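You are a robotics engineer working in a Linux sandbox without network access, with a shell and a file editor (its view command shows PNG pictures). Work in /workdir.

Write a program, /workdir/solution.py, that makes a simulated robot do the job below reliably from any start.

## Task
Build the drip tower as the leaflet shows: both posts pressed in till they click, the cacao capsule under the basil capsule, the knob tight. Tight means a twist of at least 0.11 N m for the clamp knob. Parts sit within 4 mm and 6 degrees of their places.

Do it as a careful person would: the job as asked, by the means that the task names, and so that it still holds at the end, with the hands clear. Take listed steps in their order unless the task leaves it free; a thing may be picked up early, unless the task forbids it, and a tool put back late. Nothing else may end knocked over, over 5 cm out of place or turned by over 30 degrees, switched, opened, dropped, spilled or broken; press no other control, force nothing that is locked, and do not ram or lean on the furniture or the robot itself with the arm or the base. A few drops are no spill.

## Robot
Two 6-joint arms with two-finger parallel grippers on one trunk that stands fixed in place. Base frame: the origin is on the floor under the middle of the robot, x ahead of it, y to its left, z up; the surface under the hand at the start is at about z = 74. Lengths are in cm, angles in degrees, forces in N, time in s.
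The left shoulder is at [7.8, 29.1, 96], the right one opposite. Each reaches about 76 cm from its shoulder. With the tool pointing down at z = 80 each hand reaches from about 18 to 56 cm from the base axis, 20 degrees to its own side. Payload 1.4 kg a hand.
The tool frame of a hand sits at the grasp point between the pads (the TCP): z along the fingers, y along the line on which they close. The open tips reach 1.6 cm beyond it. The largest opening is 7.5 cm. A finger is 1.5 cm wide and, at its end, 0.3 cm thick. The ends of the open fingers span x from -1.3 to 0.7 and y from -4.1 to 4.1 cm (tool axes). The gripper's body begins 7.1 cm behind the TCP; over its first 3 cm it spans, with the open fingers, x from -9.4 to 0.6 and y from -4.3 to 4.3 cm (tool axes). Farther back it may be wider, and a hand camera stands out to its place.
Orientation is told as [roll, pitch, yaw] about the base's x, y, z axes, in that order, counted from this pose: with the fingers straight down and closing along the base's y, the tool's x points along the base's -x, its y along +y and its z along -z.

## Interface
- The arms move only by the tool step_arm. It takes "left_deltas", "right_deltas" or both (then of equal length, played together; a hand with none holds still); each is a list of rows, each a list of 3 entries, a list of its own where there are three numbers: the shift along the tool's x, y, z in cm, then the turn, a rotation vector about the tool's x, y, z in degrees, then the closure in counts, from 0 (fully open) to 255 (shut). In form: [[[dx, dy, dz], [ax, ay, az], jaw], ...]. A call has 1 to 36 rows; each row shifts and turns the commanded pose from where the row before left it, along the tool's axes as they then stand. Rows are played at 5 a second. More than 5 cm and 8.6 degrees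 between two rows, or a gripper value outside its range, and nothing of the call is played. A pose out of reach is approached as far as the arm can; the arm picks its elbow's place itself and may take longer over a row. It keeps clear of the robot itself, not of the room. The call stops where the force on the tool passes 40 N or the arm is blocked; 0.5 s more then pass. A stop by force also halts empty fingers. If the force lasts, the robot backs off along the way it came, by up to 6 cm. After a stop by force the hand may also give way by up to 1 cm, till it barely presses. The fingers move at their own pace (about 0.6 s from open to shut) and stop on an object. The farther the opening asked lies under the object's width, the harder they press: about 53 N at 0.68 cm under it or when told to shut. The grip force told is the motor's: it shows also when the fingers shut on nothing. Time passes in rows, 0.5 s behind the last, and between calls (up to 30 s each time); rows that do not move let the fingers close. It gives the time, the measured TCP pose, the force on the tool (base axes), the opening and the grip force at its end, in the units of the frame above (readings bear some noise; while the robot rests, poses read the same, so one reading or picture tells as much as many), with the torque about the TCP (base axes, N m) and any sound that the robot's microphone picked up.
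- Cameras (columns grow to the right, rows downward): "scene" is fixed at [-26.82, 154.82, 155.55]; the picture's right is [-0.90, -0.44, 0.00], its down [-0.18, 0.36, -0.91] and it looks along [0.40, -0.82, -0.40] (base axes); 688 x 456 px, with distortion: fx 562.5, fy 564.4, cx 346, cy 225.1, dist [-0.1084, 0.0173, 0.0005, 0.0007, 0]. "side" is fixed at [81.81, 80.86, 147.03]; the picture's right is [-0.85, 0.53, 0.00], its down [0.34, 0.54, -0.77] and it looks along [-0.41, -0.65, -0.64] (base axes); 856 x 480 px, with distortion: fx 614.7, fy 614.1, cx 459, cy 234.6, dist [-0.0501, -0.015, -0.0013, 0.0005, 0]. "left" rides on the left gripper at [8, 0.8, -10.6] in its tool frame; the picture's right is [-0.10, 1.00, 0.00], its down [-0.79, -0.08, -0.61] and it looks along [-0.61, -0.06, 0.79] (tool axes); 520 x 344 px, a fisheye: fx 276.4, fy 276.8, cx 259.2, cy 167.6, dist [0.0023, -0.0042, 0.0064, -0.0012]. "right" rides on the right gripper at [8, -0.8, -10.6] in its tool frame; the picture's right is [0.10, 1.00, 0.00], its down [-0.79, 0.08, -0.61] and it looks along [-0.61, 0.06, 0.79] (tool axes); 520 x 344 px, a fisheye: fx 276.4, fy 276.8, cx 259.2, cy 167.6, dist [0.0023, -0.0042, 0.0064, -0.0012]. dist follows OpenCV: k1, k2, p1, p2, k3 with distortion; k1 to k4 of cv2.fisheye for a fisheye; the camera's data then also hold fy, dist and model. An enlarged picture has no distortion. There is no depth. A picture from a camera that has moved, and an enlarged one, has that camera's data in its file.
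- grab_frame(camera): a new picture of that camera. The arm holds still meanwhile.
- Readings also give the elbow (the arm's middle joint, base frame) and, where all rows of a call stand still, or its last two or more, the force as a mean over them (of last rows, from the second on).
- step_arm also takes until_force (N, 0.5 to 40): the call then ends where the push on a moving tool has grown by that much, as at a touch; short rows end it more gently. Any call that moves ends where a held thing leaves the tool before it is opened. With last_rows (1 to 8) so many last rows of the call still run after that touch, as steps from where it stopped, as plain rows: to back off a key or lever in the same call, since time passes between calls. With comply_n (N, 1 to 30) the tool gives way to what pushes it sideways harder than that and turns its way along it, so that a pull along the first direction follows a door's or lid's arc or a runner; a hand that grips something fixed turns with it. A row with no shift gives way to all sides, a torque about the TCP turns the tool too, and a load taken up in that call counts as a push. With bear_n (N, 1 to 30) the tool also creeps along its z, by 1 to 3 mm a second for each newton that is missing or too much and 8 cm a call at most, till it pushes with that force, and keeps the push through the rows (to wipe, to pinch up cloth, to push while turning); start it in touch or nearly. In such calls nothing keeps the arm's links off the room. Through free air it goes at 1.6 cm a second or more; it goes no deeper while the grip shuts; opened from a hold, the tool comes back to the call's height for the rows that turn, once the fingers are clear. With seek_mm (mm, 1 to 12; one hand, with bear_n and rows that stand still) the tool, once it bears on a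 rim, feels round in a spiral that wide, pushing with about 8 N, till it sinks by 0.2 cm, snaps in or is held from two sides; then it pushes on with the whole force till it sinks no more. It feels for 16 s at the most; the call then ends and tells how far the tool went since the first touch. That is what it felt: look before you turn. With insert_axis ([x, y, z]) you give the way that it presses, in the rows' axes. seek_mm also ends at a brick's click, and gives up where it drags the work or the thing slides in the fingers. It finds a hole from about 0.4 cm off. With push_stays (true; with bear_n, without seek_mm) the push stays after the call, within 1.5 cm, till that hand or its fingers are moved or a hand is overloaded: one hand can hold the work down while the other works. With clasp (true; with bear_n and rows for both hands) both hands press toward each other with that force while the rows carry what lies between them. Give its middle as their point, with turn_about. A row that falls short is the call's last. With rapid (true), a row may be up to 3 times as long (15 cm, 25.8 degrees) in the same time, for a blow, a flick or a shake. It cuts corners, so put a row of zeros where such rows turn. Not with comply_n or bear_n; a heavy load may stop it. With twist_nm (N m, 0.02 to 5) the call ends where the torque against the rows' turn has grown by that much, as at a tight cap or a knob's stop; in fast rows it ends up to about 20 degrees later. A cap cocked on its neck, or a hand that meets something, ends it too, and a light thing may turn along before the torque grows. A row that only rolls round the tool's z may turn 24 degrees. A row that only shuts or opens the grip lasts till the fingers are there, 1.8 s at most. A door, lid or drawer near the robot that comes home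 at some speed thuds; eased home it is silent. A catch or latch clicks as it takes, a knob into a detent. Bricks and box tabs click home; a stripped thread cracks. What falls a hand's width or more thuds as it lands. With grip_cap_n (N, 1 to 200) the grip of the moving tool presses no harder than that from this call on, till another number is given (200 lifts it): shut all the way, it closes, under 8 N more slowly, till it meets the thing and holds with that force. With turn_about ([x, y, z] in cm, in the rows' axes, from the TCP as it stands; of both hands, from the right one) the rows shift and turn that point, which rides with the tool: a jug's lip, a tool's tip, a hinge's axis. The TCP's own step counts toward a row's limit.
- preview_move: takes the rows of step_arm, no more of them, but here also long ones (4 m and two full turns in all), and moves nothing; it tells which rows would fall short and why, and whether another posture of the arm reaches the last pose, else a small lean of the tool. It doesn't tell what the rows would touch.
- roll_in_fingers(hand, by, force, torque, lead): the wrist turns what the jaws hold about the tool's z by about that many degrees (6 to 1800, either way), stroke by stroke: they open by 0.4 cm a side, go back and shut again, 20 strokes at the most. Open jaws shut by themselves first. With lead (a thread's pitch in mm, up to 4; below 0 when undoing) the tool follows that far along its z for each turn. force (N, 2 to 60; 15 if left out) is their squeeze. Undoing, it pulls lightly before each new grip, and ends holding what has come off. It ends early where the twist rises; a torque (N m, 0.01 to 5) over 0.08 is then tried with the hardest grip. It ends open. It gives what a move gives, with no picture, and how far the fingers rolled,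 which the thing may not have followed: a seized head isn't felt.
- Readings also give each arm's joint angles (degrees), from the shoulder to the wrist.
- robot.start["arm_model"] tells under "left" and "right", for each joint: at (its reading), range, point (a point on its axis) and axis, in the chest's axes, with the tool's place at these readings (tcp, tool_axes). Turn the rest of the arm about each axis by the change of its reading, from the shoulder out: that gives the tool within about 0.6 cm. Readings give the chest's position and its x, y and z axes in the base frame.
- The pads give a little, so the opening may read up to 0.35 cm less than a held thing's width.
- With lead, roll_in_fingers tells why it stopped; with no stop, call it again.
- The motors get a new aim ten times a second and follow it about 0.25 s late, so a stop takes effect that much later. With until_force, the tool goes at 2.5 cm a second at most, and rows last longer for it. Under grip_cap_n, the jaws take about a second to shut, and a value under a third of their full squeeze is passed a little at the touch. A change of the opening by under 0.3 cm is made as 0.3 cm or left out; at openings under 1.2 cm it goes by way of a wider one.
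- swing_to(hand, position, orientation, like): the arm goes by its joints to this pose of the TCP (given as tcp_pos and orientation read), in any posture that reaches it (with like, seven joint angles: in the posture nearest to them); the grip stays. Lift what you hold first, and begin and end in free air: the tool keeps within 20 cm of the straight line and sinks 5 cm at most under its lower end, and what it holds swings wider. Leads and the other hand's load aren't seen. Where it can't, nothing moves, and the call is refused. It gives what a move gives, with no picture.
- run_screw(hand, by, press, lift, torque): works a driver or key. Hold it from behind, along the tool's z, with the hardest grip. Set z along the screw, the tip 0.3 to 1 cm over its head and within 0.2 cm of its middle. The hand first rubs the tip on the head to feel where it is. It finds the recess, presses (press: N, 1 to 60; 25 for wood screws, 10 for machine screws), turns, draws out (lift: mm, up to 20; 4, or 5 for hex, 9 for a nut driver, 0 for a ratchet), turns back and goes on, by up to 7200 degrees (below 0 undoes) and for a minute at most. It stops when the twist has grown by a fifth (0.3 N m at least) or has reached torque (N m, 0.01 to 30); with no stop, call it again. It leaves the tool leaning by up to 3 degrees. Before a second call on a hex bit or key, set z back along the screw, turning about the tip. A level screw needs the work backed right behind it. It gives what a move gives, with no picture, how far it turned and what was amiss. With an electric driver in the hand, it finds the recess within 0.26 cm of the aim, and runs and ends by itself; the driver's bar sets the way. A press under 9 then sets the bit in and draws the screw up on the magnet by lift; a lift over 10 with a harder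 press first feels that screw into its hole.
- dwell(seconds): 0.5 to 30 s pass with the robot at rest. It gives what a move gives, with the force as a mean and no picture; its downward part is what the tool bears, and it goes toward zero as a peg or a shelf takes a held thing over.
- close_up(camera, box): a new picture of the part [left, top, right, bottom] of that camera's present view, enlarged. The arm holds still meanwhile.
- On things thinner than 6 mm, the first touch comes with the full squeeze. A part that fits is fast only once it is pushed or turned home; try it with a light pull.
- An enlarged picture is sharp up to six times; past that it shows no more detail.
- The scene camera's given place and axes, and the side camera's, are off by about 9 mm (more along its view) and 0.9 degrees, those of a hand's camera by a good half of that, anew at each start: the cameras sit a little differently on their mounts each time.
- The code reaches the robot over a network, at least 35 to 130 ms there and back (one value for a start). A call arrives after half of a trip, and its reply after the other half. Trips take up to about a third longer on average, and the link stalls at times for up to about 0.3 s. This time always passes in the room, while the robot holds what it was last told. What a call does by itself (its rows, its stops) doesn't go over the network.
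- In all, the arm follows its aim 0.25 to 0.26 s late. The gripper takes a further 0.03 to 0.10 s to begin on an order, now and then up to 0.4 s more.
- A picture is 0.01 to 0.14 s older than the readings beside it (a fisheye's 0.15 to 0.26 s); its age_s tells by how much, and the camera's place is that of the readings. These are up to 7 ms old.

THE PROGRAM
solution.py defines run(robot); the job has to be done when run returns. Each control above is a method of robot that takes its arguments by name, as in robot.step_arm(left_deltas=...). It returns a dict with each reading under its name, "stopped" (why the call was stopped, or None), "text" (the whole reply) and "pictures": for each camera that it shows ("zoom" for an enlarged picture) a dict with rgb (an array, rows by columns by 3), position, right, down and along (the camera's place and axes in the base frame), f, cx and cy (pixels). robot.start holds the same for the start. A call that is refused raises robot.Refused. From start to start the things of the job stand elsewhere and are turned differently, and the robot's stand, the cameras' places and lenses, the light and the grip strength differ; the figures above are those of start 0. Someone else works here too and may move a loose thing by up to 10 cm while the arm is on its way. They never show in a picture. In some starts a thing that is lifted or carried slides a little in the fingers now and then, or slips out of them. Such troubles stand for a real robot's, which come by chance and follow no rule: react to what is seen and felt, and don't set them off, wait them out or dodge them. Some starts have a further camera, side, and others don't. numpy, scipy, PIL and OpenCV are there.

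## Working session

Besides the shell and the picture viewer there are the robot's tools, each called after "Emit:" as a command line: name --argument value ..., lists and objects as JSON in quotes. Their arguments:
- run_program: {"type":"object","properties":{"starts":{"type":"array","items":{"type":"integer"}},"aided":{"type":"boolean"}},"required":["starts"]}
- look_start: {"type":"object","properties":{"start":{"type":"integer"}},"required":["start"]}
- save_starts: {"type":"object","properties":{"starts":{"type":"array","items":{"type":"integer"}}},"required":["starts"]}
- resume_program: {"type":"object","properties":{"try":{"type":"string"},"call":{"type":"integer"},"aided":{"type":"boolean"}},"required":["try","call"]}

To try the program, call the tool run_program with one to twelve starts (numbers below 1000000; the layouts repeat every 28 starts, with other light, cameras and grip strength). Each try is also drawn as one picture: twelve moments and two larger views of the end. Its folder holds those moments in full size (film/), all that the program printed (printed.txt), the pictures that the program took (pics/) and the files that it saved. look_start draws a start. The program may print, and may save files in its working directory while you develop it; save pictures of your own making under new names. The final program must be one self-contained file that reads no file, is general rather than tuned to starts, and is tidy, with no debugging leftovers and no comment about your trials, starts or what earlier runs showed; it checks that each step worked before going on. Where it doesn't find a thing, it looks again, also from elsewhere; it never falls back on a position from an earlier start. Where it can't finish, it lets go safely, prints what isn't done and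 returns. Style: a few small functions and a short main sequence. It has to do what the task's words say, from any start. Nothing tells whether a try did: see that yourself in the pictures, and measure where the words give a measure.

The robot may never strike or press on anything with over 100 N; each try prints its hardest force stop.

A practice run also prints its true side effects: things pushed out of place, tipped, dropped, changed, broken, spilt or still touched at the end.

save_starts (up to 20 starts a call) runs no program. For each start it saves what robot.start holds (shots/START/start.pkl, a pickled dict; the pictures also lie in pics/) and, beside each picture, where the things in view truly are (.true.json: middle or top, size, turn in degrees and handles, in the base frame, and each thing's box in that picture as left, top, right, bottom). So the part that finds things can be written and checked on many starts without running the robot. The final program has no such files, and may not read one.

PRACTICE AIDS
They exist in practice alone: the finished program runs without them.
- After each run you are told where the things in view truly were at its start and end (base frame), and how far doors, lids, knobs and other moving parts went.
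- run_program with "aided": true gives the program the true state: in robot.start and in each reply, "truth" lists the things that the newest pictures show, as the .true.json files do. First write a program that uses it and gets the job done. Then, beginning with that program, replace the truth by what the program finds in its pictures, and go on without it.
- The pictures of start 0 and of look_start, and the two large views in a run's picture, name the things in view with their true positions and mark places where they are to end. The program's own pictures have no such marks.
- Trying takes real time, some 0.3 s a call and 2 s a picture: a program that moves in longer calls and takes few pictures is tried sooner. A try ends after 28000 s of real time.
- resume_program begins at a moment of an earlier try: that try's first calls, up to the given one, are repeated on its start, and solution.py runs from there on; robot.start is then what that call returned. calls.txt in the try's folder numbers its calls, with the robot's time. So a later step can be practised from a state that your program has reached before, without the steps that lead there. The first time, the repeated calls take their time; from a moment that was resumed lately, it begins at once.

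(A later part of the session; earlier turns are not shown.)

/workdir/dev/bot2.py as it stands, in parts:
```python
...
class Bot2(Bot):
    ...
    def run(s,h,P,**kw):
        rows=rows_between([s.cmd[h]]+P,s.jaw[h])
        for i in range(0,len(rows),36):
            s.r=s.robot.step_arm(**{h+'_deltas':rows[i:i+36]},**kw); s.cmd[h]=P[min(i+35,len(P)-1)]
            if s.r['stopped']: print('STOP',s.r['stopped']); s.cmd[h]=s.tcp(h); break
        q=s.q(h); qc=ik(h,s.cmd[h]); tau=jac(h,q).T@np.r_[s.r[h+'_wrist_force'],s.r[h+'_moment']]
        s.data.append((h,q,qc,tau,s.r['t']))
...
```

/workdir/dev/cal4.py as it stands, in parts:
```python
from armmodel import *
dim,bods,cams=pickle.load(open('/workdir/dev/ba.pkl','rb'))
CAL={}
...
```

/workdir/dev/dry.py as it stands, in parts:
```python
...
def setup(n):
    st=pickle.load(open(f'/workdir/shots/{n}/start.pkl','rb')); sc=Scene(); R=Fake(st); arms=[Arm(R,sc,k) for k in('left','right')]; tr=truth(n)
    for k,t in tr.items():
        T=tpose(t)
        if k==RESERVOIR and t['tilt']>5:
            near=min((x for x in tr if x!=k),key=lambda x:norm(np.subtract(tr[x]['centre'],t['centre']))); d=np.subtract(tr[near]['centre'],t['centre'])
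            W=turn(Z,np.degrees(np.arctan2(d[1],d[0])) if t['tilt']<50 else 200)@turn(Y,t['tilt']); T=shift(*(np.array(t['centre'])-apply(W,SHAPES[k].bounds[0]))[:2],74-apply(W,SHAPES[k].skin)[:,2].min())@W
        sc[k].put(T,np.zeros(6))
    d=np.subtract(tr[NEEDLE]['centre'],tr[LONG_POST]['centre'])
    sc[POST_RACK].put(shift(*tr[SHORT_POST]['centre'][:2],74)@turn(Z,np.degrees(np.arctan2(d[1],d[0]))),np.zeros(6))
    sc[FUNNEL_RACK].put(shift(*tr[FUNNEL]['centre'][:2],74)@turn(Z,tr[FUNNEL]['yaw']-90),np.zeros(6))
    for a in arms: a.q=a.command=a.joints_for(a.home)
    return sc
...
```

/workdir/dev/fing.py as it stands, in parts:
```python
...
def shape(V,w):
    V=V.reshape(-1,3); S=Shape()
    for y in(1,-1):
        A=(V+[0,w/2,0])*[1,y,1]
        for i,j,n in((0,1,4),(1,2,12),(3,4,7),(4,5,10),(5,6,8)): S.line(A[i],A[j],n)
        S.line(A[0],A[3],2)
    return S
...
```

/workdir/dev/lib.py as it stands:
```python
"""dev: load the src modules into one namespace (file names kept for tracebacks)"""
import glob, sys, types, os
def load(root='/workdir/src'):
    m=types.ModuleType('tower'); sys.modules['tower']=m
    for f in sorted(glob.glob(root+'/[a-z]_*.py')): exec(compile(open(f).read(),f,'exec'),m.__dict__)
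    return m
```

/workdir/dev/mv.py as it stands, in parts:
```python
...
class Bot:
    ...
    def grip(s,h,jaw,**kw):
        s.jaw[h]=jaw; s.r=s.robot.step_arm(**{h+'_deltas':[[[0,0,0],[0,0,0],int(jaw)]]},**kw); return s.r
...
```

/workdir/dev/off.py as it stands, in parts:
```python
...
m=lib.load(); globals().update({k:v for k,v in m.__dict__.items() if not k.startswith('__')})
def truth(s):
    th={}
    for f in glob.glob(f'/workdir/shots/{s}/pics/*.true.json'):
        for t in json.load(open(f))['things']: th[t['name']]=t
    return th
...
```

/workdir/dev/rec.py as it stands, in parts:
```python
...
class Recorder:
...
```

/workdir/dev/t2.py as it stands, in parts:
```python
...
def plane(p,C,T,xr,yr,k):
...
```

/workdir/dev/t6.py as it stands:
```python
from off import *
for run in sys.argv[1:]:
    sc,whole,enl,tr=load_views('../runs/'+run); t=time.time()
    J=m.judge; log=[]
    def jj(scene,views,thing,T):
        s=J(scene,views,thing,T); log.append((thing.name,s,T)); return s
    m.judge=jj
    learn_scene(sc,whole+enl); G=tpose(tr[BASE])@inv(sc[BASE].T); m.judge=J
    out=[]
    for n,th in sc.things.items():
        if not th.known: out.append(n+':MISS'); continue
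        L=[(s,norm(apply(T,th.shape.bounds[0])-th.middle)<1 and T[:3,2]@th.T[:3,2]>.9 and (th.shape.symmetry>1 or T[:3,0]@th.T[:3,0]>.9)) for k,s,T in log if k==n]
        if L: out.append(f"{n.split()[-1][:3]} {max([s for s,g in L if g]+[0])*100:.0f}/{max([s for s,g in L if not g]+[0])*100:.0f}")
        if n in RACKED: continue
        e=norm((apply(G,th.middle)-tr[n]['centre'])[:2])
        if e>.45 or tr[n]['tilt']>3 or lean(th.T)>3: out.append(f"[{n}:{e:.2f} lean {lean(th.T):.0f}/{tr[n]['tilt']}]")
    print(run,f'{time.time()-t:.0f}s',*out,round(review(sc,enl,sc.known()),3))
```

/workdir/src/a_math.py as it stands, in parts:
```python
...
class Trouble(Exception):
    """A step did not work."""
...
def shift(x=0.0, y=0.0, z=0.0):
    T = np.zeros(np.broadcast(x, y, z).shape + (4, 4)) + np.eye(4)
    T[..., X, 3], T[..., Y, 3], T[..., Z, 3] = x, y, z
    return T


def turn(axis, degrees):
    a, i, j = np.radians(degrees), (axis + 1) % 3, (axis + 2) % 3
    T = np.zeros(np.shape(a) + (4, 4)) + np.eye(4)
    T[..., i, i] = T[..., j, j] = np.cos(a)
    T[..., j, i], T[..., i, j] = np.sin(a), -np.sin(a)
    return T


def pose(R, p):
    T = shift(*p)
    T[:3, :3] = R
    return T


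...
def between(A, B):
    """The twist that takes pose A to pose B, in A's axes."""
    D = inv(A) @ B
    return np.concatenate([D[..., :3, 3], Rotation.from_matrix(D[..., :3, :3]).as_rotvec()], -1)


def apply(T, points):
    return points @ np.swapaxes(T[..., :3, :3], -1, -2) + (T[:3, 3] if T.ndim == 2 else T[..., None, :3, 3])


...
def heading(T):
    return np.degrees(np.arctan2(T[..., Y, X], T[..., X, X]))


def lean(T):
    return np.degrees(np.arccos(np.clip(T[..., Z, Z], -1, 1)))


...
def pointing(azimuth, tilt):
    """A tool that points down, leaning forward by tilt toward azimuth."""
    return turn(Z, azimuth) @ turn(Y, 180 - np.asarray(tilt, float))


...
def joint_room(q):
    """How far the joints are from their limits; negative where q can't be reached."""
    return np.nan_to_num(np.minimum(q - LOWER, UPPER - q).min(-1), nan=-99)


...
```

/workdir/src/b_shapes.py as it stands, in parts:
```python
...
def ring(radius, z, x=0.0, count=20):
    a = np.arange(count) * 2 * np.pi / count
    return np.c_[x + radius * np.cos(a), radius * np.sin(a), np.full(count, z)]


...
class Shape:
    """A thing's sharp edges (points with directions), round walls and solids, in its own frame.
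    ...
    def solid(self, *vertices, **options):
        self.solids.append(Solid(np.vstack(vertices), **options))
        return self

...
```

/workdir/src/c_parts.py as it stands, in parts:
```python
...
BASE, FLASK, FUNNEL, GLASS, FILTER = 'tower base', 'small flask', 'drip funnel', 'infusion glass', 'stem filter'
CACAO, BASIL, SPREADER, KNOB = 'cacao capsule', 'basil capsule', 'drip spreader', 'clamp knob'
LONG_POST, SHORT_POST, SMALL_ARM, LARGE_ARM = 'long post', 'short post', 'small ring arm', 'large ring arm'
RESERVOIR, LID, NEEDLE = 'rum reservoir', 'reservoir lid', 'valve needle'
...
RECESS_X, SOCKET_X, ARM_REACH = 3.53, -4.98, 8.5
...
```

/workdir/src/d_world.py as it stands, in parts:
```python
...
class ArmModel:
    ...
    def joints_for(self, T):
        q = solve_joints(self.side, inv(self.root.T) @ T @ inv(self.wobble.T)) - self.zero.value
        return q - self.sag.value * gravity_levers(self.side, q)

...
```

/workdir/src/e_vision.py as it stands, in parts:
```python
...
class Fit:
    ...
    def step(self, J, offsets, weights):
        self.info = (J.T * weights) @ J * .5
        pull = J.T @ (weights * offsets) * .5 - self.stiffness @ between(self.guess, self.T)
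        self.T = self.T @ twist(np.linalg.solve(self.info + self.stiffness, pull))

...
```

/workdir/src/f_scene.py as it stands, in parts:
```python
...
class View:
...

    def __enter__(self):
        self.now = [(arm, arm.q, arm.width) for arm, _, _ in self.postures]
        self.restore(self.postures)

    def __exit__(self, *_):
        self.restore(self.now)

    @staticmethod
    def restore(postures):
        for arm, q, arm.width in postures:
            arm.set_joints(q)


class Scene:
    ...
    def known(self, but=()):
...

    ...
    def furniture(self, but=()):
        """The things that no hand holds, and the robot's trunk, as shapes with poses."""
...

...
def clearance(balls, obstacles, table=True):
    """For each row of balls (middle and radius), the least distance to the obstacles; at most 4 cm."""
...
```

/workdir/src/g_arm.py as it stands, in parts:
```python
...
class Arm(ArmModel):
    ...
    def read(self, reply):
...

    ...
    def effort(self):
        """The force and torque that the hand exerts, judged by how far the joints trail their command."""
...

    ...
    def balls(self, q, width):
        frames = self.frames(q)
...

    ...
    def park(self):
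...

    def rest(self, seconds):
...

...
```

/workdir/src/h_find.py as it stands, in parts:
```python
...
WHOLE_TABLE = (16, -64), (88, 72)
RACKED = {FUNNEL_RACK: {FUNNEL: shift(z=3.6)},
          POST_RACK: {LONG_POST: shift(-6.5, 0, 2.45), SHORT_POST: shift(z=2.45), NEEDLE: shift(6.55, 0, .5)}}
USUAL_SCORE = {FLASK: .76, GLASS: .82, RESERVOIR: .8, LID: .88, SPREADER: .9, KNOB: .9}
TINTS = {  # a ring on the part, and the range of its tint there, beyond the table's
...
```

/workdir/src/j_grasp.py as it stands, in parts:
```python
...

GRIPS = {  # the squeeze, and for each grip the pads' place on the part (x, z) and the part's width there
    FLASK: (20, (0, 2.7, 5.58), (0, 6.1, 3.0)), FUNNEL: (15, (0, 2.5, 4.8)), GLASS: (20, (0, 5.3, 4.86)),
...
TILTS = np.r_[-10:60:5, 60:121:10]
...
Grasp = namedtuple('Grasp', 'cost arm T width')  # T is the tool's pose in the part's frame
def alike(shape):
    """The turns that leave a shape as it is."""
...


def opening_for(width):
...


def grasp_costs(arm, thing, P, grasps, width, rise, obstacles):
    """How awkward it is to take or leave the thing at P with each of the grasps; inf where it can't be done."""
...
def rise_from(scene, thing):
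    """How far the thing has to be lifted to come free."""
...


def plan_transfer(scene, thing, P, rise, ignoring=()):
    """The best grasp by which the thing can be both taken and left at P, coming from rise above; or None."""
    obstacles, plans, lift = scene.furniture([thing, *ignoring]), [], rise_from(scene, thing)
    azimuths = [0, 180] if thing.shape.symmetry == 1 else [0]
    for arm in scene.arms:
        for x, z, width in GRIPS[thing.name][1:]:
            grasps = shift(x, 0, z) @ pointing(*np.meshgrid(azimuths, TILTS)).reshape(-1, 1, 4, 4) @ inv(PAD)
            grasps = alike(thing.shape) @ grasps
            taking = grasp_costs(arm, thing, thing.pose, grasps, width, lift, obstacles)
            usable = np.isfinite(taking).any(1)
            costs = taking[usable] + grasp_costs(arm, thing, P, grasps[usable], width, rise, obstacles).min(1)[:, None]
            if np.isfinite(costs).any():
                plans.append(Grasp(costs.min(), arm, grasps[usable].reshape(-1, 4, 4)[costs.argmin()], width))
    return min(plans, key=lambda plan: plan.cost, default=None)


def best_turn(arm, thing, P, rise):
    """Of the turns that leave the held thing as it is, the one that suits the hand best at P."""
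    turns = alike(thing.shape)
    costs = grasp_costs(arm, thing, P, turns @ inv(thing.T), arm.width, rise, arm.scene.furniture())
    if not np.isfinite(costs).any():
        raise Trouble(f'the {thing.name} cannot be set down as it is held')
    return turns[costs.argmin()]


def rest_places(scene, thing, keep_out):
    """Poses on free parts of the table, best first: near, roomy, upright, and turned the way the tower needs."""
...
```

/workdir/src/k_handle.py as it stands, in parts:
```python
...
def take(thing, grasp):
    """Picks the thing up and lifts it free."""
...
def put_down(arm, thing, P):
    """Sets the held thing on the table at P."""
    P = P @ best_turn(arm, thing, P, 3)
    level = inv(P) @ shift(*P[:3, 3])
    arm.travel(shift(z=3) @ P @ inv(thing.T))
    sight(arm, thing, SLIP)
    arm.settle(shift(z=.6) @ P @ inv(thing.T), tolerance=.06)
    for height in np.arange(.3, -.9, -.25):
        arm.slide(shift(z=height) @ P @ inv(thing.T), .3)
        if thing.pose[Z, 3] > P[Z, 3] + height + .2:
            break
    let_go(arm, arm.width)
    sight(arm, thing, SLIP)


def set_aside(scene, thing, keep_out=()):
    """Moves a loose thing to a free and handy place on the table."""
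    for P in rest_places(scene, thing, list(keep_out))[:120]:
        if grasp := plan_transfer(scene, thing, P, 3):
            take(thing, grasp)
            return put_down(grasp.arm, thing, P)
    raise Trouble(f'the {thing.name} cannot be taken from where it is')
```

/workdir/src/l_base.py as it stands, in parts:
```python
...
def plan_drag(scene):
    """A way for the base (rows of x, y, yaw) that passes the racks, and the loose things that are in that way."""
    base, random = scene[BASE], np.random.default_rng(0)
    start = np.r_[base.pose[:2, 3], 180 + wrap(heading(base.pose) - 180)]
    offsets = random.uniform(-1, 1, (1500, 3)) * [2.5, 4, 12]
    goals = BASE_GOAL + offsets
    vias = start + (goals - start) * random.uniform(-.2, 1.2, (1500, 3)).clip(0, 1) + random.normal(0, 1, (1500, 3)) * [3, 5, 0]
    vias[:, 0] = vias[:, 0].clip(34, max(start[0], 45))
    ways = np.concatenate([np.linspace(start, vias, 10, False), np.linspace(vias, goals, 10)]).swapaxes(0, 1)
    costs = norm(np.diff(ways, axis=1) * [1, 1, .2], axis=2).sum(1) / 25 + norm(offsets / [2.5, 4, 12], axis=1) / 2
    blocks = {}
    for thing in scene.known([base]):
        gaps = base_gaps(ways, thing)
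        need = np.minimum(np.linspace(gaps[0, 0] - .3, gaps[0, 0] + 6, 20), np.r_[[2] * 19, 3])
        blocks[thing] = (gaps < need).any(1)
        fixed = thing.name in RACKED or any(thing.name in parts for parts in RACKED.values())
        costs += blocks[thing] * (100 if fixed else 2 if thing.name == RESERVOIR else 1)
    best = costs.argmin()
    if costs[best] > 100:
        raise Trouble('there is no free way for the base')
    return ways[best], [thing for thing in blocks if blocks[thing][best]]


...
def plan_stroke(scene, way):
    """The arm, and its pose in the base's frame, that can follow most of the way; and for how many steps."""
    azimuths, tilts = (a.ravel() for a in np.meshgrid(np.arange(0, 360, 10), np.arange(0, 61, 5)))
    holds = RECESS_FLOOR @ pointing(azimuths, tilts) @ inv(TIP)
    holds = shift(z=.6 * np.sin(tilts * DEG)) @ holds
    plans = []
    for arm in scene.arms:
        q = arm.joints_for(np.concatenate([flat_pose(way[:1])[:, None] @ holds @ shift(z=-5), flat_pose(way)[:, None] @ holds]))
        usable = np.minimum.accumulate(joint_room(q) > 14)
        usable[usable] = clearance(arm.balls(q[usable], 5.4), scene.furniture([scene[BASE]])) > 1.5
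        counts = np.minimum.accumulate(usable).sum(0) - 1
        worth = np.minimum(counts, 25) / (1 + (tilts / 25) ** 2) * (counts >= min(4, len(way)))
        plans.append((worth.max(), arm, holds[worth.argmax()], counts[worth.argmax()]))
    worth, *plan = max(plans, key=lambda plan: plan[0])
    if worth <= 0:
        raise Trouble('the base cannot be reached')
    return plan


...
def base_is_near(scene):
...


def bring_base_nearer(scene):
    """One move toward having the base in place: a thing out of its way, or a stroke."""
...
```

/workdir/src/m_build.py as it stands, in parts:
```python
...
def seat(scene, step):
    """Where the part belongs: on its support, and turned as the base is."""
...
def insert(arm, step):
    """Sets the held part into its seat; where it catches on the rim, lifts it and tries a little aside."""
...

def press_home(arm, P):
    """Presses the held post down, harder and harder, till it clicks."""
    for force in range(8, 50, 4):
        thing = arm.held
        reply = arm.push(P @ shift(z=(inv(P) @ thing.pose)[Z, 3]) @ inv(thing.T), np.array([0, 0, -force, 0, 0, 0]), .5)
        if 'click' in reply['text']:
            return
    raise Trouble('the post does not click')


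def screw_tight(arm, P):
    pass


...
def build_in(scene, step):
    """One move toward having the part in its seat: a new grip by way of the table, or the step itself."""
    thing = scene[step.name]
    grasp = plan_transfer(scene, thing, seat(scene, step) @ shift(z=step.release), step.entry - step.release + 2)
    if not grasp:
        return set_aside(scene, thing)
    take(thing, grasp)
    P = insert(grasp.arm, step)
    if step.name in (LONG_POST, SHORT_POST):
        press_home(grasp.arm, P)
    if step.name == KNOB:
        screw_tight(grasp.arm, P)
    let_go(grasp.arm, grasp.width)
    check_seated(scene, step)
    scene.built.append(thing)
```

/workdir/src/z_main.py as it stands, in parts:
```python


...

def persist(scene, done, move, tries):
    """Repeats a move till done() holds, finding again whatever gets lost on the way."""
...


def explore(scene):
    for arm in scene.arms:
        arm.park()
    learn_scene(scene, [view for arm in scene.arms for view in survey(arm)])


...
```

```bash
cd /workdir/dev; python3 - <<'E'
s=open('dry.py').read()
s=s.replace("out=[]\n","out=[]\nm.check_seated=lambda sc,st:sc[st.name].put(seat(sc,st),np.zeros(6))\nPD=m.put_down\nm.put_down=lambda a,t,P:(PD(a,t,P),t.put(shift(z=74-apply(t.pose,t.shape.skin)[:,2].min())@t.pose,np.zeros(6)))\nm.lower=(lambda f:lambda a,t,P,h,u:f(a,t,P,h,0))(m.lower)\n",1)
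open('dry.py','w').write(s)
E
export OMP_NUM_THREADS=1 OPENBLAS_NUM_THREADS=1; python3 dry.py 0 1 2 3 5 7 8 > ../tmp/d1 2>&1 & python3 dry.py 4 6 9 10 11 12 13 > ../tmp/d2 2>&1; wait; cat ../tmp/d1 ../tmp/d2
```

```text
0 14s small:r20(1) >(48,-29) large:r5(4) >(55,-25) drag:l0x26 | flask:l20(1) funne:l25(2) long:r40(3) small:r20(2) short:r35(2) glass:l25(1) filte:l55(5) cacao:r20(2) basil:l25(2) sprea:l25(2) large:r25(4) knob:r30(2) reser:l30(2) lid:l35(3) needl:r30(2) >(43,-20) needl:r20(1) >(43,-20) needl:r20(1) >(43,-20) needl:r20(1) >(43,-20) needl:r20(1) >(43,-20) needl:r20(1) >(43,-20) FAIL it took too many tries @
1 13s small:r15(2) >(42,-38) large:r20(2) >(51,-17) drag:l0x16 | flask:l20(1) funne:l45(4) long:r35(2) small:r20(2) short:r35(2) glass:l25(1) filte:l25(2) cacao:r20(2) basil:r25(2) sprea:l25(2) large:r30(2) knob:l35(2) reser:l30(2) lid:l35(2) needl:r40(2) >(43,-23) needl:r20(1) >(43,-23) needl:r20(1) >(43,-23) needl:r20(1) >(43,-23) needl:r20(1) >(43,-23) needl:r20(1) >(43,-23) FAIL it took too many tries @
2 9s small:r20(1) >(42,-26) drag:l20x27 | flask:l20(1) funne:l25(2) long:r45(3) small:r20(2) short:r45(3) glass:l45(3) filte:l30(2) cacao:r25(2) basil:r20(2) sprea:l25(2) FAIL the large ring arm cannot be taken from where it is @build_in/set_aside
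3 13s drag:l0x25 | flask:r20(1) funne:l20(1) long:r25(2) small:r5(4) >(45,-44) small:r25(2) short:r30(2) glass:l30(1) filte:l30(2) cacao:l25(2) basil:l25(2) sprea:l20(2) large:r5(6) >(48,-44) large:r30(2) knob:l40(2) reser:l30(2) FAIL the reservoir lid cannot be taken from where it is @build_in/set_aside
5 11s drag:l15x27 | flask:l15(1) funne:l20(2) long:r45(4) small:r15(4) short:r35(3) glass:l35(2) filte:l25(2) cacao:r25(2) basil:r25(2) sprea:r25(2) large:r15(2) >(48,-20) large:r30(3) knob:r30(2) reser:l35(2) lid:l35(2) needl:r25(1) >(43,-23) needl:r20(1) >(43,-23) needl:r20(1) >(43,-23) needl:r20(1) >(43,-23) needl:r20(1) >(43,-23) needl:r20(1) >(43,-23) FAIL it took too many tries @
7 5s basil:r10(1) >(34,-20) small:l10(5) >(44,42) FAIL the base cannot be reached @bring_base_nearer/plan_stroke
8 13s small:l30(3) >(42,-17) filte:l20(1) >(43,40) drag:r15x19 | flask:r20(1) funne:l25(2) long:r25(2) small:r20(2) short:r30(2) glass:l25(2) filte:l25(2) cacao:r40(3) basil:r20(2) sprea:l25(2) large:r30(3) knob:r30(2) reser:l30(2) lid:l35(2) needl:r20(1) >(43,-38) needl:r20(1) >(43,-38) needl:r20(1) >(43,-38) needl:r20(1) >(43,-38) needl:r20(1) >(43,-38) needl:r20(1) >(43,-38) FAIL it took too many tries @
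4 15s small:l10(3) >(48,31) drag:l10x18 | flask:l20(1) funne:l20(2) long:r55(5) small:l25(2) short:r45(3) glass:l30(5) filte:l25(2) cacao:r20(2) basil:r25(2) sprea:r20(2) large:r30(2) knob:l45(3) reser:l30(2) lid:r35(2) needl:r35(2) >(43,-20) needl:r20(1) >(43,-20) needl:r20(1) >(43,-20) needl:r20(1) >(43,-20) needl:r20(1) >(43,-20) needl:r20(1) >(43,-20) FAIL it took too many tries @
6 16s knob:l15(1) >(43,25) flask:r20(1) >(43,-38) drag:l0x19 | flask:r20(1) funne:l20(2) long:r25(2) small:r15(5) short:r30(2) glass:l25(4) filte:l30(2) cacao:r30(2) basil:r25(2) sprea:l20(2) large:r30(3) knob:l35(2) reser:l30(2) lid:r35(2) needl:r20(1) >(43,-35) needl:r20(1) >(43,-35) needl:r20(1) >(43,-35) needl:r20(1) >(43,-35) needl:r20(1) >(43,-35) needl:r20(1) >(43,-35) FAIL it took too many tries @
9 10s basil:r20(1) >(43,-20) drag:l0x19 | flask:l10(2) funne:l20(2) long:r35(3) small:r10(6) >(48,-35) small:r20(2) short:r30(3) glass:l25(2) filte:l25(2) cacao:r25(2) basil:r20(2) sprea:l20(2) FAIL the large ring arm cannot be taken from where it is @build_in/set_aside
10 13s flask:l15(1) >(34,13) drag:l40x16 drag:l30x18 drag:l25x25 | flask:l15(1) funne:l25(2) long:r55(6) small:r5(3) >(48,-17) small:r25(2) short:r45(4) glass:l30(2) filte:l25(2) cacao:r25(2) basil:r20(2) sprea:l25(2) large:r30(5) knob:r35(2) reser:l30(2) FAIL the reservoir lid cannot be taken from where it is @build_in/set_aside
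11 11s sprea:r15(1) >(43,-32) small:r10(3) >(45,-44) drag:l20x28 drag:l0x8 | flask:l15(1) funne:l35(2) long:r35(2) small:r20(2) short:r30(2) glass:l25(2) filte:l35(2) cacao:r20(2) basil:r25(2) sprea:r20(2) FAIL the large ring arm cannot be taken from where it is @build_in/set_aside
12 16s flask:l20(1) >(43,43) large:r10(5) >(47,-37) drag:l0x34 | flask:l20(1) funne:l25(2) long:r35(2) small:l20(3) short:r30(2) glass:l30(2) filte:l25(2) cacao:r20(2) basil:r20(2) sprea:l20(2) large:r30(3) knob:r35(2) reser:l30(2) lid:r45(3) needl:r25(1) >(43,-20) needl:r20(1) >(43,-20) needl:r20(1) >(43,-20) needl:r20(1) >(43,-20) needl:r20(1) >(43,-20) needl:r20(1) >(43,-20) FAIL it took too many tries @
13 5s filte:l20(1) >(40,46) drag:l0x28 | flask:l15(1) funne:l35(3) long:r30(2) small:r20(2) short:r30(2) FAIL the infusion glass cannot be taken from where it is @build_in/set_aside
```

```bash
cd /workdir/dev; cat > t8.py <<'E'
from dry import *
def why(n,name):
    sc=setup(n); th=sc[name]; print(n,name,th.middle,heading(th.pose),[round(norm((a.root.T-th.pose)[:2,3]),1) for a in sc.arms],rise_from(sc,th))
    x,z,w=GRIPS[name][1]
    for a in sc.arms:
      for t in range(10,70,5):
        G=alike(th.shape)@shift(x,0,z)@pointing(0,t)@inv(PAD); q=a.joints_for(th.pose@G); r=joint_room(q)
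        if r.max()>0:
            i=np.flatnonzero(r>0); b=a.balls(q[i],opening_for(w)); g=clearance(b,sc.furniture([th]),False); own=clearance(b,[(th.shape,th.pose)],False); tb=(b[...,2]-b[...,3]-74-.7*(b[...,3]>0)).min(-1); k=g.argmax()
            print('  ',a.name,t,len(i),f'room {r[i][k]:.0f} gap {g[k]:.2f} own {own[k]:.2f} table {tb[k]:.2f}')
why(3,LID); why(10,LID); why(13,GLASS); why(19,SPREADER)
E
python3 t8.py
```

```text
3 reservoir lid [57.   18.7  74.75] -157.0 [np.float64(52.2), np.float64(70.5)] 6
   left 10 16 room 20 gap -1.63 own 0.91 table 0.54
   left 15 16 room 37 gap -1.65 own 0.89 table 0.49
   left 20 14 room 48 gap -1.66 own 0.90 table 0.45
   left 25 13 room 58 gap -1.65 own 0.89 table 0.41
   left 30 12 room 66 gap -1.63 own 0.88 table 0.38
   left 35 12 room 71 gap -1.76 own 0.86 table 0.35
   left 40 12 room 72 gap -1.78 own 0.87 table 0.32
   left 45 12 room 59 gap -2.09 own 0.87 table 0.31
   left 50 12 room 56 gap -2.01 own 0.86 table -0.18
   left 55 11 room 52 gap -1.90 own 0.89 table -1.51
   left 60 11 room 49 gap -1.97 own 0.84 table -2.85
   left 65 11 room 46 gap -1.84 own 0.85 table -4.18
   right 55 2 room 16 gap -3.56 own 0.88 table -1.51
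   right 60 4 room 21 gap -1.96 own 0.84 table -2.85
   right 65 4 room 31 gap -1.84 own 0.85 table -4.18
10 reservoir lid [70.9  22.3  74.75] -42.0 [np.float64(65.4), np.float64(83.4)] 6
   left 40 3 room 18 gap -2.07 own 0.87 table 0.32
   left 45 5 room 34 gap -2.21 own 0.87 table 0.30
   left 50 6 room 43 gap -2.19 own 0.88 table -0.18
   left 55 6 room 35 gap -2.21 own 0.85 table -1.51
   left 60 7 room 12 gap -2.17 own 0.86 table -2.85
   left 65 7 room 23 gap -2.14 own 0.85 table -4.18
13 infusion glass [72.9  17.5  77.39] -13.0 [np.float64(68.1), np.float64(82.0)] 5
   left 50 3 room 20 gap 0.09 own 0.85 table 4.07
   left 55 5 room 16 gap 0.09 own 0.86 table 2.74
   left 60 5 room 29 gap 0.09 own 0.87 table 1.40
   left 65 6 room 37 gap 0.09 own 0.86 table 0.07
19 drip spreader [78.   31.3  74.79] -58.00000000000001 [np.float64(72.0), np.float64(94.6)] 2
   left 60 3 room 10 gap 4.00 own 0.88 table -2.85
   left 65 3 room 24 gap 4.00 own 0.88 table -4.18
```

```bash
cd /workdir/dev; grep -n "def bodies" -A14 parts0.py | cut -c1-220; cd ../src; python3 - <<'E'
s=open('j_grasp.py').read()
a=s.index('GRIPS = {'); b=s.index('TILTS =')
s=s[:a]+'''def grip(z, width, x=0, azimuth=0, out=0):
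    """Where the pads meet a part and how wide it is there; the part's z stays in the hand's middle plane."""
    return shift(x, 0, z) @ turn(Z, azimuth) @ shift(y=out), width


def arm_grips(neck):
    return [grip(.8, 1.8, neck, azimuth) for azimuth in (0, 180)] + [grip(.9, 3.18, 0, azimuth) for azimuth in (90, -90)]


def ring_grips(radius):
    return [grip(.8, .75, ARM_REACH, azimuth, out) for azimuth in range(0, 360, 20) for out in (radius, -radius)
            if out * np.sin(azimuth * DEG) < 2]


GRIPS = {  # the squeeze and the grips
    FLASK: (20, [grip(2.7, 5.58), grip(6.1, 3.0)]), FUNNEL: (15, [grip(2.5, 4.8)]), GLASS: (20, [grip(5.3, 4.86)]),
    RESERVOIR: (20, [grip(5.2, 5.46), grip(6.2, 5.46)]), FILTER: (25, [grip(6.6, .58)]), CACAO: (15, [grip(1.7, 4.32)]),
    BASIL: (15, [grip(1.7, 4.32)]), SPREADER: (20, [grip(1.05, 5.12)]), LID: (20, [grip(1.05, 5.76)]),
    KNOB: (25, [grip(1.8, 3.1)]), NEEDLE: (20, [grip(7.4, 1.71)]), SMALL_ARM: (60, arm_grips(3.5)),
    LARGE_ARM: (60, arm_grips(3.4)), LONG_POST: (60, [grip(z, 2.79) for z in (7, 9.5, 12)]),
    SHORT_POST: (60, [grip(z, 2.79) for z in (6, 8.5)])}
ROUGH_GRIPS = {SMALL_ARM: ring_grips(3.09), LARGE_ARM: ring_grips(3.38)}  # good enough for a move on the table
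'''+s[b:]
a=s.index('def plan_transfer'); b=s.index('def best_turn')
s=s[:a]+'''def ways_to_take(scene, thing, grips, obstacles):
    """The grasps by which the thing can be taken: the best one for each arm, grip and tilt."""
    ways, rise = [], rise_from(scene, thing)
    for arm, (place, width) in itertools.product(scene.arms, grips):
        grasps = alike(thing.shape) @ place @ pointing(0, TILTS[:, None]) @ inv(PAD)
        costs = grasp_costs(arm, thing, thing.pose, grasps, width, rise, obstacles)
        ways += [Grasp(row.min(), arm, T[row.argmin()], width) for row, T in zip(costs, grasps) if row.min() < np.inf]
    return sorted(ways, key=lambda way: way.cost)


def plan_transfer(scene, thing, ways, P, rise):
    """Of the ways to take the thing, the best one by which it can also be left at P, coming from rise above."""
    best, obstacles = Grasp(np.inf, None, None, 0), scene.furniture([thing])
    for way in ways:
        if way.cost < best.cost:
            cost = way.cost + grasp_costs(way.arm, thing, P, alike(thing.shape) @ way.T, way.width, rise, obstacles).min()
            best = min(best, way._replace(cost=cost), key=lambda plan: plan.cost)
    return best if best.arm else None


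'''+s[b:]
open('j_grasp.py','w').write(s)
s=open('k_handle.py').read()
a=s.index('def set_aside')
s=s[:a]+'''def set_aside(scene, thing, keep_out=()):
    """Moves a loose thing to a free and handy place on the table, or else a neighbour that is in the way."""
    grips = GRIPS[thing.name][1] + ROUGH_GRIPS.get(thing.name, [])
    ways = ways_to_take(scene, thing, grips, scene.furniture([thing]))
    for P in rest_places(scene, thing, list(keep_out))[:200] if ways else ():
        if grasp := plan_transfer(scene, thing, ways, P, 3):
            take(thing, grasp)
            return put_down(grasp.arm, thing, P)
    for other in sorted(scene.loose([thing]), key=lambda other: norm(other.middle - thing.middle))[:3]:
        if len(ways_to_take(scene, thing, grips, scene.furniture([thing, other]))) > len(ways):
            return set_aside(scene, other, [*keep_out, (Shape().solid(ring(9, -5), ring(9, 5)), shift(*thing.middle))])
    raise Trouble(f'the {thing.name} cannot be taken from where it is')
'''
s=s.replace("    level = inv(P) @ shift(*P[:3, 3])\n","")
open('k_handle.py','w').write(s)
s=open('m_build.py').read()
s=s.replace('''    grasp = plan_transfer(scene, thing, seat''','''    ways = ways_to_take(scene, thing, GRIPS[step.name][1], scene.furniture([thing]))
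    grasp = plan_transfer(scene, thing, ways, seat''')
open('m_build.py','w').write(s)
s=open('f_scene.py').read()
s=s.replace('''    @staticmethod
    def arm_shapes''','''    def loose(self, but=()):
        """The parts that lie on the table by themselves."""
        return [thing for thing in self.known([*but, *self.built]) if not thing.holder and thing.name != BASE
                and thing.name not in RACKED and apply(thing.pose, thing.shape.skin)[:, Z].min() < TABLE + .3]

    @staticmethod
    def arm_shapes''')
open('f_scene.py','w').write(s)
s=open('h_find.py').read()
a=s.index('RACKED = {'); b=s.index('USUAL_SCORE')
r=s[a:b]; open('h_find.py','w').write(s[:a]+s[b:]); open('c_parts.py','a').write(r)
s=open('l_base.py').read()
s=s.replace('''        fixed = thing.name in RACKED or any(thing.name in parts for parts in RACKED.values())
        costs += blocks[thing] * (100 if fixed else 2 if thing.name == RESERVOIR else 1)''','''        costs += blocks[thing] * (100 if thing not in scene.loose() else 2 if thing.name == RESERVOIR else 1)''')
s=s.replace("joint_room(q) > 14)","joint_room(q) > 10)").replace("np.arange(0, 61, 5)","np.arange(0, 66, 5)")
open('l_base.py','w').write(s)
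E
```

```text
32:def bodies(TR):
33-    B={n:true_pose(t) for n,t in TR.items()}
34-    for n,m in(('funnel rack','drip funnel'),('post rack','short post')): B[n]=B[m].copy(); B[n][2,3]=74
35-    return B
36-def true_pose(t): return pose(rot('z',t['yaw']),(*t['centre'][:2],t['foot_top_z'][0]))
37-def gripper(w=7.5):
38-    s=Shape()
39-    for y in(1,-1):
40-        a=w/2*y
41-        s.solid(np.array([[.7,a,1.7],[-1.3,a,1.7],[.7,a+.4*y,1.7],[-1.3,a+.4*y,1.7],[.7,a,-7.1],[-6,a,-7.1],[.7,a+3.4*y,-6],[-6,a+3*y,-7.1]]))
42-    return s.solid(np.vstack([s.corners(10.4,13,z,-4.4) for z in(-6.3,-13)]))
```

```bash
cd /workdir/dev; sed -i "s/tr\[FUNNEL\]\['yaw'\]-90/tr[FUNNEL]['yaw']/" dry.py; export OMP_NUM_THREADS=1 OPENBLAS_NUM_THREADS=1; python3 dry.py 0 1 2 3 5 7 8 14 15 16 > ../tmp/d1 2>&1 & python3 dry.py 4 6 9 10 11 12 13 17 18 19 > ../tmp/d2 2>&1; wait; cat ../tmp/d1 ../tmp/d2 | sed -E 's/ [a-z]+:[lr][0-9]+\([1-3]\)( [a-z]|$)/ \1/g; s/ [a-z]+:[lr][0-9]+\([1-3]\)( [a-z]|$)/ \1/g'
```

```text
0 14s small:r20(1) >(48,-29) large:r15(3) >(45,-44) drag:l0x27 |  funne:l25(2)  small:r20(2)   filte:l50(4)  basil:l25(2)  large:r30(3)  reser:l30(2)  needl:r40(5)
1 12s small:r15(2) >(42,-38) large:r15(2) >(51,-17) drag:l0x16 |  funne:l45(4)  small:r20(2)  glass:l25(1)  cacao:r20(2)  sprea:l25(2)  knob:l35(2)   needl:r40(5)
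2 14s small:r20(1) >(42,-26) drag:l20x25 drag:l0x7 |   long:r45(4)  short:r45(3)  filte:l25(2)  basil:r20(2)  large:r35(6) >(48,-20)  knob:r30(2)   needl:r45(6)
3 13s drag:l0x25 |  funne:l20(1)  small:r10(2) >(45,-44)  short:r30(2)  filte:l30(2)  basil:l25(2)  large:r5(4) >(48,-44)  knob:l40(2)   needl:r40(5)
5 11s drag:l10x27 |   long:r45(4) small:r15(4)  glass:l35(2)  cacao:r25(2)   large:r15(2) >(48,-20)  knob:r30(2)   needl:r40(5)
7 4s basil:r10(1) >(34,-20) small:l10(5) >(45,43) FAIL the base cannot be reached @bring_base_nearer/plan_stroke
8 13s filte:r20(1) >(43,-17) drag:l20x19 |  funne:l25(2)  small:l30(2)  glass:l25(2)  cacao:r40(3)  sprea:l25(2)  knob:r35(2)   needl:r40(5)
14 12s large:r15(1) >(45,-38) drag:r15x22 |  funne:l20(2)  small:r10(3) >(45,-17)  short:r30(2)  filte:l30(2)  basil:r20(3)  large:r30(2)  reser:l35(2)  needl:r40(5)
15 14s lid:l15(1) >(40,19) drag:l15x31 |   long:r50(4)  short:r40(3)  filte:l40(3)  basil:r20(2)  large:r40(5)  reser:l30(2)  needl:r40(5)
16 15s small:r15(2) >(45,-20) large:r15(2) >(57,-32) drag:l0x36 |  funne:l20(1)  small:r20(2)  glass:l30(2)  cacao:l30(2)  sprea:l20(2)  knob:l35(2)   needl:r40(5)
4 14s small:r10(2) >(45,-41) drag:l0x18 |   long:r55(5)  short:r45(3)  filte:l25(2)  basil:r25(2)  large:r30(2)  reser:l30(2)  needl:r40(5)
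6 16s knob:r15(1) >(43,-38) flask:r15(1) >(34,-44) drag:l0x19 |  funne:l20(2)  small:r15(5)  glass:l30(2)  cacao:r30(2)  sprea:l20(2)  knob:r35(2)   needl:r40(5)
9 13s basil:r20(1) >(43,-20) drag:l0x19 |  funne:l20(2)  small:r10(2) >(48,-35)  short:r30(3)  filte:l25(2)  basil:r20(2)  large:l35(5) >(45,39)  knob:r35(2)   needl:r40(5)
10 14s flask:l15(1) >(34,13) drag:l40x17 drag:l30x19 drag:l25x23 |   long:r55(6) small:r15(2) >(48,-17)  short:r45(4)  filte:l25(2)  basil:r20(2)  large:r30(5)  reser:l30(2) FAIL the reservoir lid cannot be taken from where it is @build_in/set_aside
11 11s sprea:r15(1) >(43,-32) small:r10(2) >(45,-44) drag:l20x26 drag:l0x9 |  funne:l35(2)  small:r20(2)  glass:l25(2)  cacao:r20(2)  sprea:r20(2) FAIL the large ring arm cannot be taken from where it is @build_in/set_aside
12 15s flask:l20(1) >(43,43) large:r10(3) >(48,-38) drag:l0x34 |  funne:l25(2)  small:l20(3)  glass:l30(2)  cacao:r20(2)  sprea:l20(2)  knob:r35(2)   needl:r40(5)
13 10s filte:l20(1) >(40,46) drag:l0x28 |  funne:l35(3)  small:r20(2)  glass:l50(4)  cacao:r25(2)  sprea:l25(2)  knob:r30(2) FAIL the rum reservoir cannot be taken from where it is @build_in/set_aside
17 15s drag:l0x30 drag:l0x9 |  funne:l20(2)  small:r20(3)  glass:l30(2)  cacao:r25(2)   large:r10(2) >(48,-20)  knob:r30(2)   needl:r40(5)
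18 12s cacao:l15(1) >(40,13) drag:r15x26 |  funne:l35(2)  small:r15(4)  glass:l45(3)  cacao:l25(2)   large:r30(5)  reser:l30(2)  needl:r40(5)
19 6s drag:l0x36 |  funne:l20(2)  small:r20(2)  glass:r30(2)   basil:r30(2) FAIL the drip spreader cannot be taken from where it is @build_in/set_aside
```

```bash
cd /workdir
cat > dev/harness.py <<'E'
"""dev: runs the src program with a trace and checkpoints"""
import os; os.environ['OMP_NUM_THREADS']=os.environ['OPENBLAS_NUM_THREADS']='1'
import sys,glob,pickle,time,traceback,json,shutil,re,numpy as np
import lib,rec
np.set_printoptions(precision=2,suppress=True,linewidth=220,legacy='1.25')
CFG=json.load(open('/workdir/dev/cfg.json'))
def save(sc,path):
    R=sc.arms[0].robot
    for a in sc.arms: a.robot=None
    pickle.dump(sc,open(path,'wb'))
    for a in sc.arms: a.robot=R
def restore(m,path,robot):
    sc=pickle.load(open(path,'rb'))
    for a in sc.arms: a.robot=robot
    for t in sc.things.values(): t.shape=m.SHAPES[t.name]
    return sc
def instrument(m,robot,S,out,checkpoints=True):
    def say(*a): print(f"{robot.n+S['n0']:4d} {robot.last.get('t',S['t']):6.1f}",' '*S['depth'],*a,file=out,flush=True); S['t']=robot.last.get('t',S['t'])
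    m.say=say
    def short(x):
        if isinstance(x,(m.Thing,m.Arm,m.Step)): return x.name
        if isinstance(x,m.Grasp): return f'{x.arm.name} tilt{180-m.lean(x.T):.0f} cost{x.cost:.1f}'
        if isinstance(x,float): return f'{x:.2f}'
        return ''
    def trace(owner,name,after=None,before=None,quiet=False):
        if not hasattr(owner,name): return
        f=getattr(owner,name)
        def w(*a,**k):
            if before: before(*a)
            if not quiet: say(name,*filter(None,map(short,a)))
            S['depth']+=1
            try: r=f(*a,**k)
            except m.Trouble as e:
                if not getattr(e,'told',0): say('!!',type(e).__name__,e); e.told=1
                raise
            finally: S['depth']-=1
            if after: after(r,*a)
            return r
        setattr(owner,name,w)
    def ck(sc,*a):
        if checkpoints and not any(x.held for x in sc.arms) and S['depth']==0:
            if 't' not in robot.last: sc.arms[0].rest(.5)
            save(sc,f"ck_{robot.n+S['n0']}_{robot.last['t']:.1f}.pkl")
    def true(th):
        t=robot.truth.get(th.name)
        return f"true {t['centre']} yaw{t['yaw']} tilt{t['tilt']} z{t['foot_top_z']}" if t and CFG.get('truth') else ''
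    def on_look(r,arm,p,rad,first=()): say(' look',arm.name,*[f'{t.name.split()[-1][:4]}:{f.score:.2f}/{f.count}' for t,f in r.items() if f.count>=10 or t in first])
    def on_play(r,arm,*a):
        extra=[l for l in r['text'].split('\n') if not re.match(r'(t:|left|right|chest)',l)]
        if extra: say(' TEXT',extra)
    def on_push(r,arm,T,e,*a): say(' push',e,'miss',m.between(arm.pose,T)*[1,1,1,57,57,57],'effort',arm.effort,'F',r[arm.name+'_wrist_force'],'w',arm.width,f'z {arm.pose[2,3]:.2f}')
    def on_seated(r,sc,st):
        th=sc[st.name]; d=m.inv(m.seat(sc,st))@th.pose; say(' seated',th.name,d[:3,3],f'lean {m.lean(d):.1f} yaw {m.heading(d):.1f} z {th.pose[2,3]:.2f}',true(th))
    def on_learn(r,sc,*a): say('missing',[t.name for t in sc.things.values() if not t.known],'leaning',[(t.name,round(m.lean(t.T))) for t in sc.known() if m.lean(t.T)>4])
    for n in('bring_base_nearer','build_in'): trace(m,n,before=ck)
    for n in('search','set_aside','put_down','insert','press_home','screw_tight','let_go','line_up','pull_nearer'): trace(m,n)
    trace(m,'take',after=lambda r,th,g:say(' held',f'w {g.arm.width} f {g.arm.squeeze}',m.between(m.inv(g.T),th.T)*[1,1,1,57,57,57]))
    trace(m,'drag',after=lambda r,a,b,h,w:say(' base',b.pose[:2,3],f'{m.heading(b.pose):.0f}','wanted',w[-1],true(b)))
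    trace(m,'lower',after=lambda r,a,t,P,*x:say(f' lowered to {r:.2f}',(m.inv(P)@t.pose)[:2,3],'effort',a.effort[:3]),quiet=True)
    trace(m,'look',after=on_look,quiet=True); trace(m,'check_seated',after=on_seated,quiet=True); trace(m,'learn_scene',after=on_learn,quiet=True)
    trace(m.Arm,'play',after=on_play,quiet=True); trace(m.Arm,'push',after=on_push,quiet=True)
def begin(m,robot,S):
    if not robot.start['t']:
        sc=m.Scene(); [m.Arm(robot,sc,n) for n in('left','right')]; return sc
    for f in sorted(glob.glob(f"/workdir/runs/*/ck_*_{robot.start['t']:.1f}.pkl"),reverse=True):
        sc=restore(m,f,robot); q=[a.q for a in sc.arms]
        for a in sc.arms: a.read(robot.start)
        if np.abs(np.subtract(q,[a.q for a in sc.arms])).max()<.5: S['n0']=int(os.path.basename(f).split('_')[1]); return sc
    raise SystemExit('no checkpoint')
def job(m,sc):
    if not sc[m.BASE].known: m.explore(sc)
    m.build(sc)
def run(robot):
    shutil.copytree('/workdir/src','src',dirs_exist_ok=True); m=lib.load(os.path.abspath('src')); robot=rec.Recorder(robot); S=dict(depth=0,n0=0,t=0); t0=time.time()
    sc=begin(m,robot,S); instrument(m,robot,S,open('log.txt','w'))
    if CFG.get('stop'): m.LEAFLET[:]=m.LEAFLET[:CFG['stop']]
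    try:
        if CFG.get('extra'): exec(open('/workdir/dev/'+CFG['extra']).read(),{**m.__dict__,'sc':sc,'robot':robot,'m':m})
        else: job(m,sc)
        print('finished')
    except Exception as e: m.say(traceback.format_exc()); print('ended:',repr(e))
    print(len(sc.built),'built; calls',robot.n,f'wall {time.time()-t0:.0f} cpu {time.process_time():.0f}'); save(sc,'end.pkl')
E
echo '{"truth":1,"stop":6}' > dev/cfg.json
cat > solution.py <<'E'
import sys; sys.path.insert(0,'/workdir/dev')
from harness import run
E
python3 - <<'E'
s=open('/workdir/src/z_main.py').read()
a=s.index('def run')
s=s[:a]+'''def build(scene):
    persist(scene, lambda: base_is_near(scene), lambda: bring_base_nearer(scene), 20)
    for step in LEAFLET:
        persist(scene, lambda: scene[step.name] in scene.built, lambda: build_in(scene, step), 6)
    for arm in scene.arms:
        arm.park()


def run(robot):
    scene = Scene()
    for name in ('left', 'right'):
        Arm(robot, scene, name)
    explore(scene)
    build(scene)
'''
open('/workdir/src/z_main.py','w').write(s)
E
```

```text
(no output)
```

Emit:
run_program --starts '[1,3]' --aided true

```text
start 1: the program ran to its end; ended at 569 s after 576 calls; force stops 0; side effects: dt funnel is still touched; picture: runs/013_start1/film.png
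truly, at the start (base frame, cm): tower base middle [48.4, 6.6, 75.5], turned -167.0 degrees; small flask middle [52.3, 48.5, 77.2], turned -114.0 degrees; drip funnel middle [71.1, 16.2, 79.1], turned -93.0 degrees; small ring arm middle [39.7, -12.2, 74.8], turned -90.0 degrees; large ring arm middle [49.5, -9.9, 74.8], turned -88.0 degrees; infusion glass middle [40.7, 51.9, 77.4], turned -91.0 degrees; stem filter middle [33.0, 30.2, 77.6], turned -171.0 degrees; cacao capsule middle [43.0, -26.9, 75.1], turned 116.0 degrees; basil capsule middle [52.2, -40.9, 75.1], turned -11.0 degrees; drip spreader middle [53.6, 22.1, 74.8], turned -80.0 degrees; rum reservoir middle [36.1, 42.6, 77.7], turned 30.0 degrees; reservoir lid middle [46.9, 35.0, 74.8], turned -73.0 degrees; valve needle middle [68.0, -24.1, 78.5], turned -62.0 degrees; long post middle [61.9, -12.5, 84.0], turned -62.0 degrees; short post middle [64.9, -18.3, 83.0], turned -62.0 degrees; clamp knob middle [35.3, -22.8, 75.3], turned -105.0 degrees
truly, at the end (base frame, cm): tower base middle [39.5, -3.7, 75.5], turned -175.0 degrees; small flask middle [35.9, -3.8, 79.6], turned 170.0 degrees; drip funnel middle [35.6, -3.3, 84.9], turned -120.0 degrees; small ring arm middle [39.4, -35.4, 74.8], turned 179.0 degrees; large ring arm middle [46.0, -17.5, 74.8], turned 180.0 degrees; infusion glass middle [40.7, 51.9, 77.4], turned -91.0 degrees; stem filter middle [33.0, 30.2, 77.6], turned -171.0 degrees; cacao capsule middle [43.0, -26.9, 75.1], turned 116.0 degrees; basil capsule middle [52.2, -40.9, 75.1], turned -11.0 degrees; drip spreader middle [53.6, 22.1, 74.8], turned -80.0 degrees; rum reservoir middle [36.1, 42.6, 77.7], turned 30.0 degrees; reservoir lid middle [46.9, 35.0, 74.8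], turned -73.0 degrees; valve needle middle [68.0, -24.1, 78.5], turned -62.0 degrees; long post middle [61.9, -12.5, 84.0], turned -62.0 degrees; short post middle [64.9, -18.3, 83.0], turned -62.0 degrees; clamp knob middle [35.3, -22.8, 75.3], turned -105.0 degrees
ended: Trouble('the drip funnel does not go in')
1 built; calls 576 wall 646 cpu 50

start 3: the program ran to its end; ended at 139 s after 115 calls; force stops 0; side effects: none; picture: runs/013_start3/film.png
truly, at the start (base frame, cm): tower base middle [43.7, 1.6, 75.5], turned -82.0 degrees; small flask middle [24.2, 20.0, 77.2], turned 64.0 degrees; drip funnel middle [45.3, 17.5, 79.1], turned -89.0 degrees; small ring arm middle [32.4, -45.8, 74.8], turned -97.0 degrees; large ring arm middle [56.8, -11.8, 74.8], turned 91.0 degrees; infusion glass middle [55.8, 33.5, 77.4], turned 1.0 degrees; stem filter middle [60.7, 47.6, 77.6], turned 109.0 degrees; cacao capsule middle [25.6, -11.2, 75.1], turned 74.0 degrees; basil capsule middle [24.9, -20.5, 75.1], turned -169.0 degrees; drip spreader middle [25.0, -2.1, 74.8], turned -58.0 degrees; rum reservoir middle [33.6, 39.9, 77.7], turned -46.0 degrees; reservoir lid middle [57.0, 18.7, 74.8], turned -157.0 degrees; valve needle middle [47.7, -31.4, 78.5], turned -90.0 degrees; long post middle [47.8, -18.3, 84.0], turned -90.0 degrees; short post middle [47.7, -24.8, 83.0], turned -90.0 degrees; clamp knob middle [29.6, -28.8, 75.3], turned 176.0 degrees
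truly, at the end (base frame, cm): tower base middle [44.0, 1.2, 75.5], turned -97.0 degrees; small flask middle [24.2, 20.0, 77.2], turned 64.0 degrees; drip funnel middle [45.3, 17.5, 79.1], turned -89.0 degrees; small ring arm middle [32.4, -45.8, 74.8], turned -97.0 degrees; large ring arm middle [56.8, -11.8, 74.8], turned 91.0 degrees; infusion glass middle [55.8, 33.5, 77.4], turned 1.0 degrees; stem filter middle [60.7, 47.6, 77.6], turned 109.0 degrees; cacao capsule middle [25.6, -11.2, 75.1], turned 74.0 degrees; basil capsule middle [24.9, -20.5, 75.1], turned -169.0 degrees; drip spreader middle [25.0, -2.1, 74.8], turned -58.0 degrees; rum reservoir middle [33.6, 39.9, 77.7], turned -46.0 degrees; reservoir lid middle [57.0, 18.7, 74.8], turned -157.0 degrees; valve needle middle [47.7, -31.4, 78.5], turned -90.0 degrees; long post middle [47.8, -18.3, 84.0], turned -90.0 degrees; short post middle [47.7, -24.8, 83.0], turned -90.0 degrees; clamp knob middle [29.6, -28.8, 75.3], turned 176.0 degrees
ended: Trouble('the left arm cannot reach that far')
0 built; calls 115 wall 174 cpu 37
```

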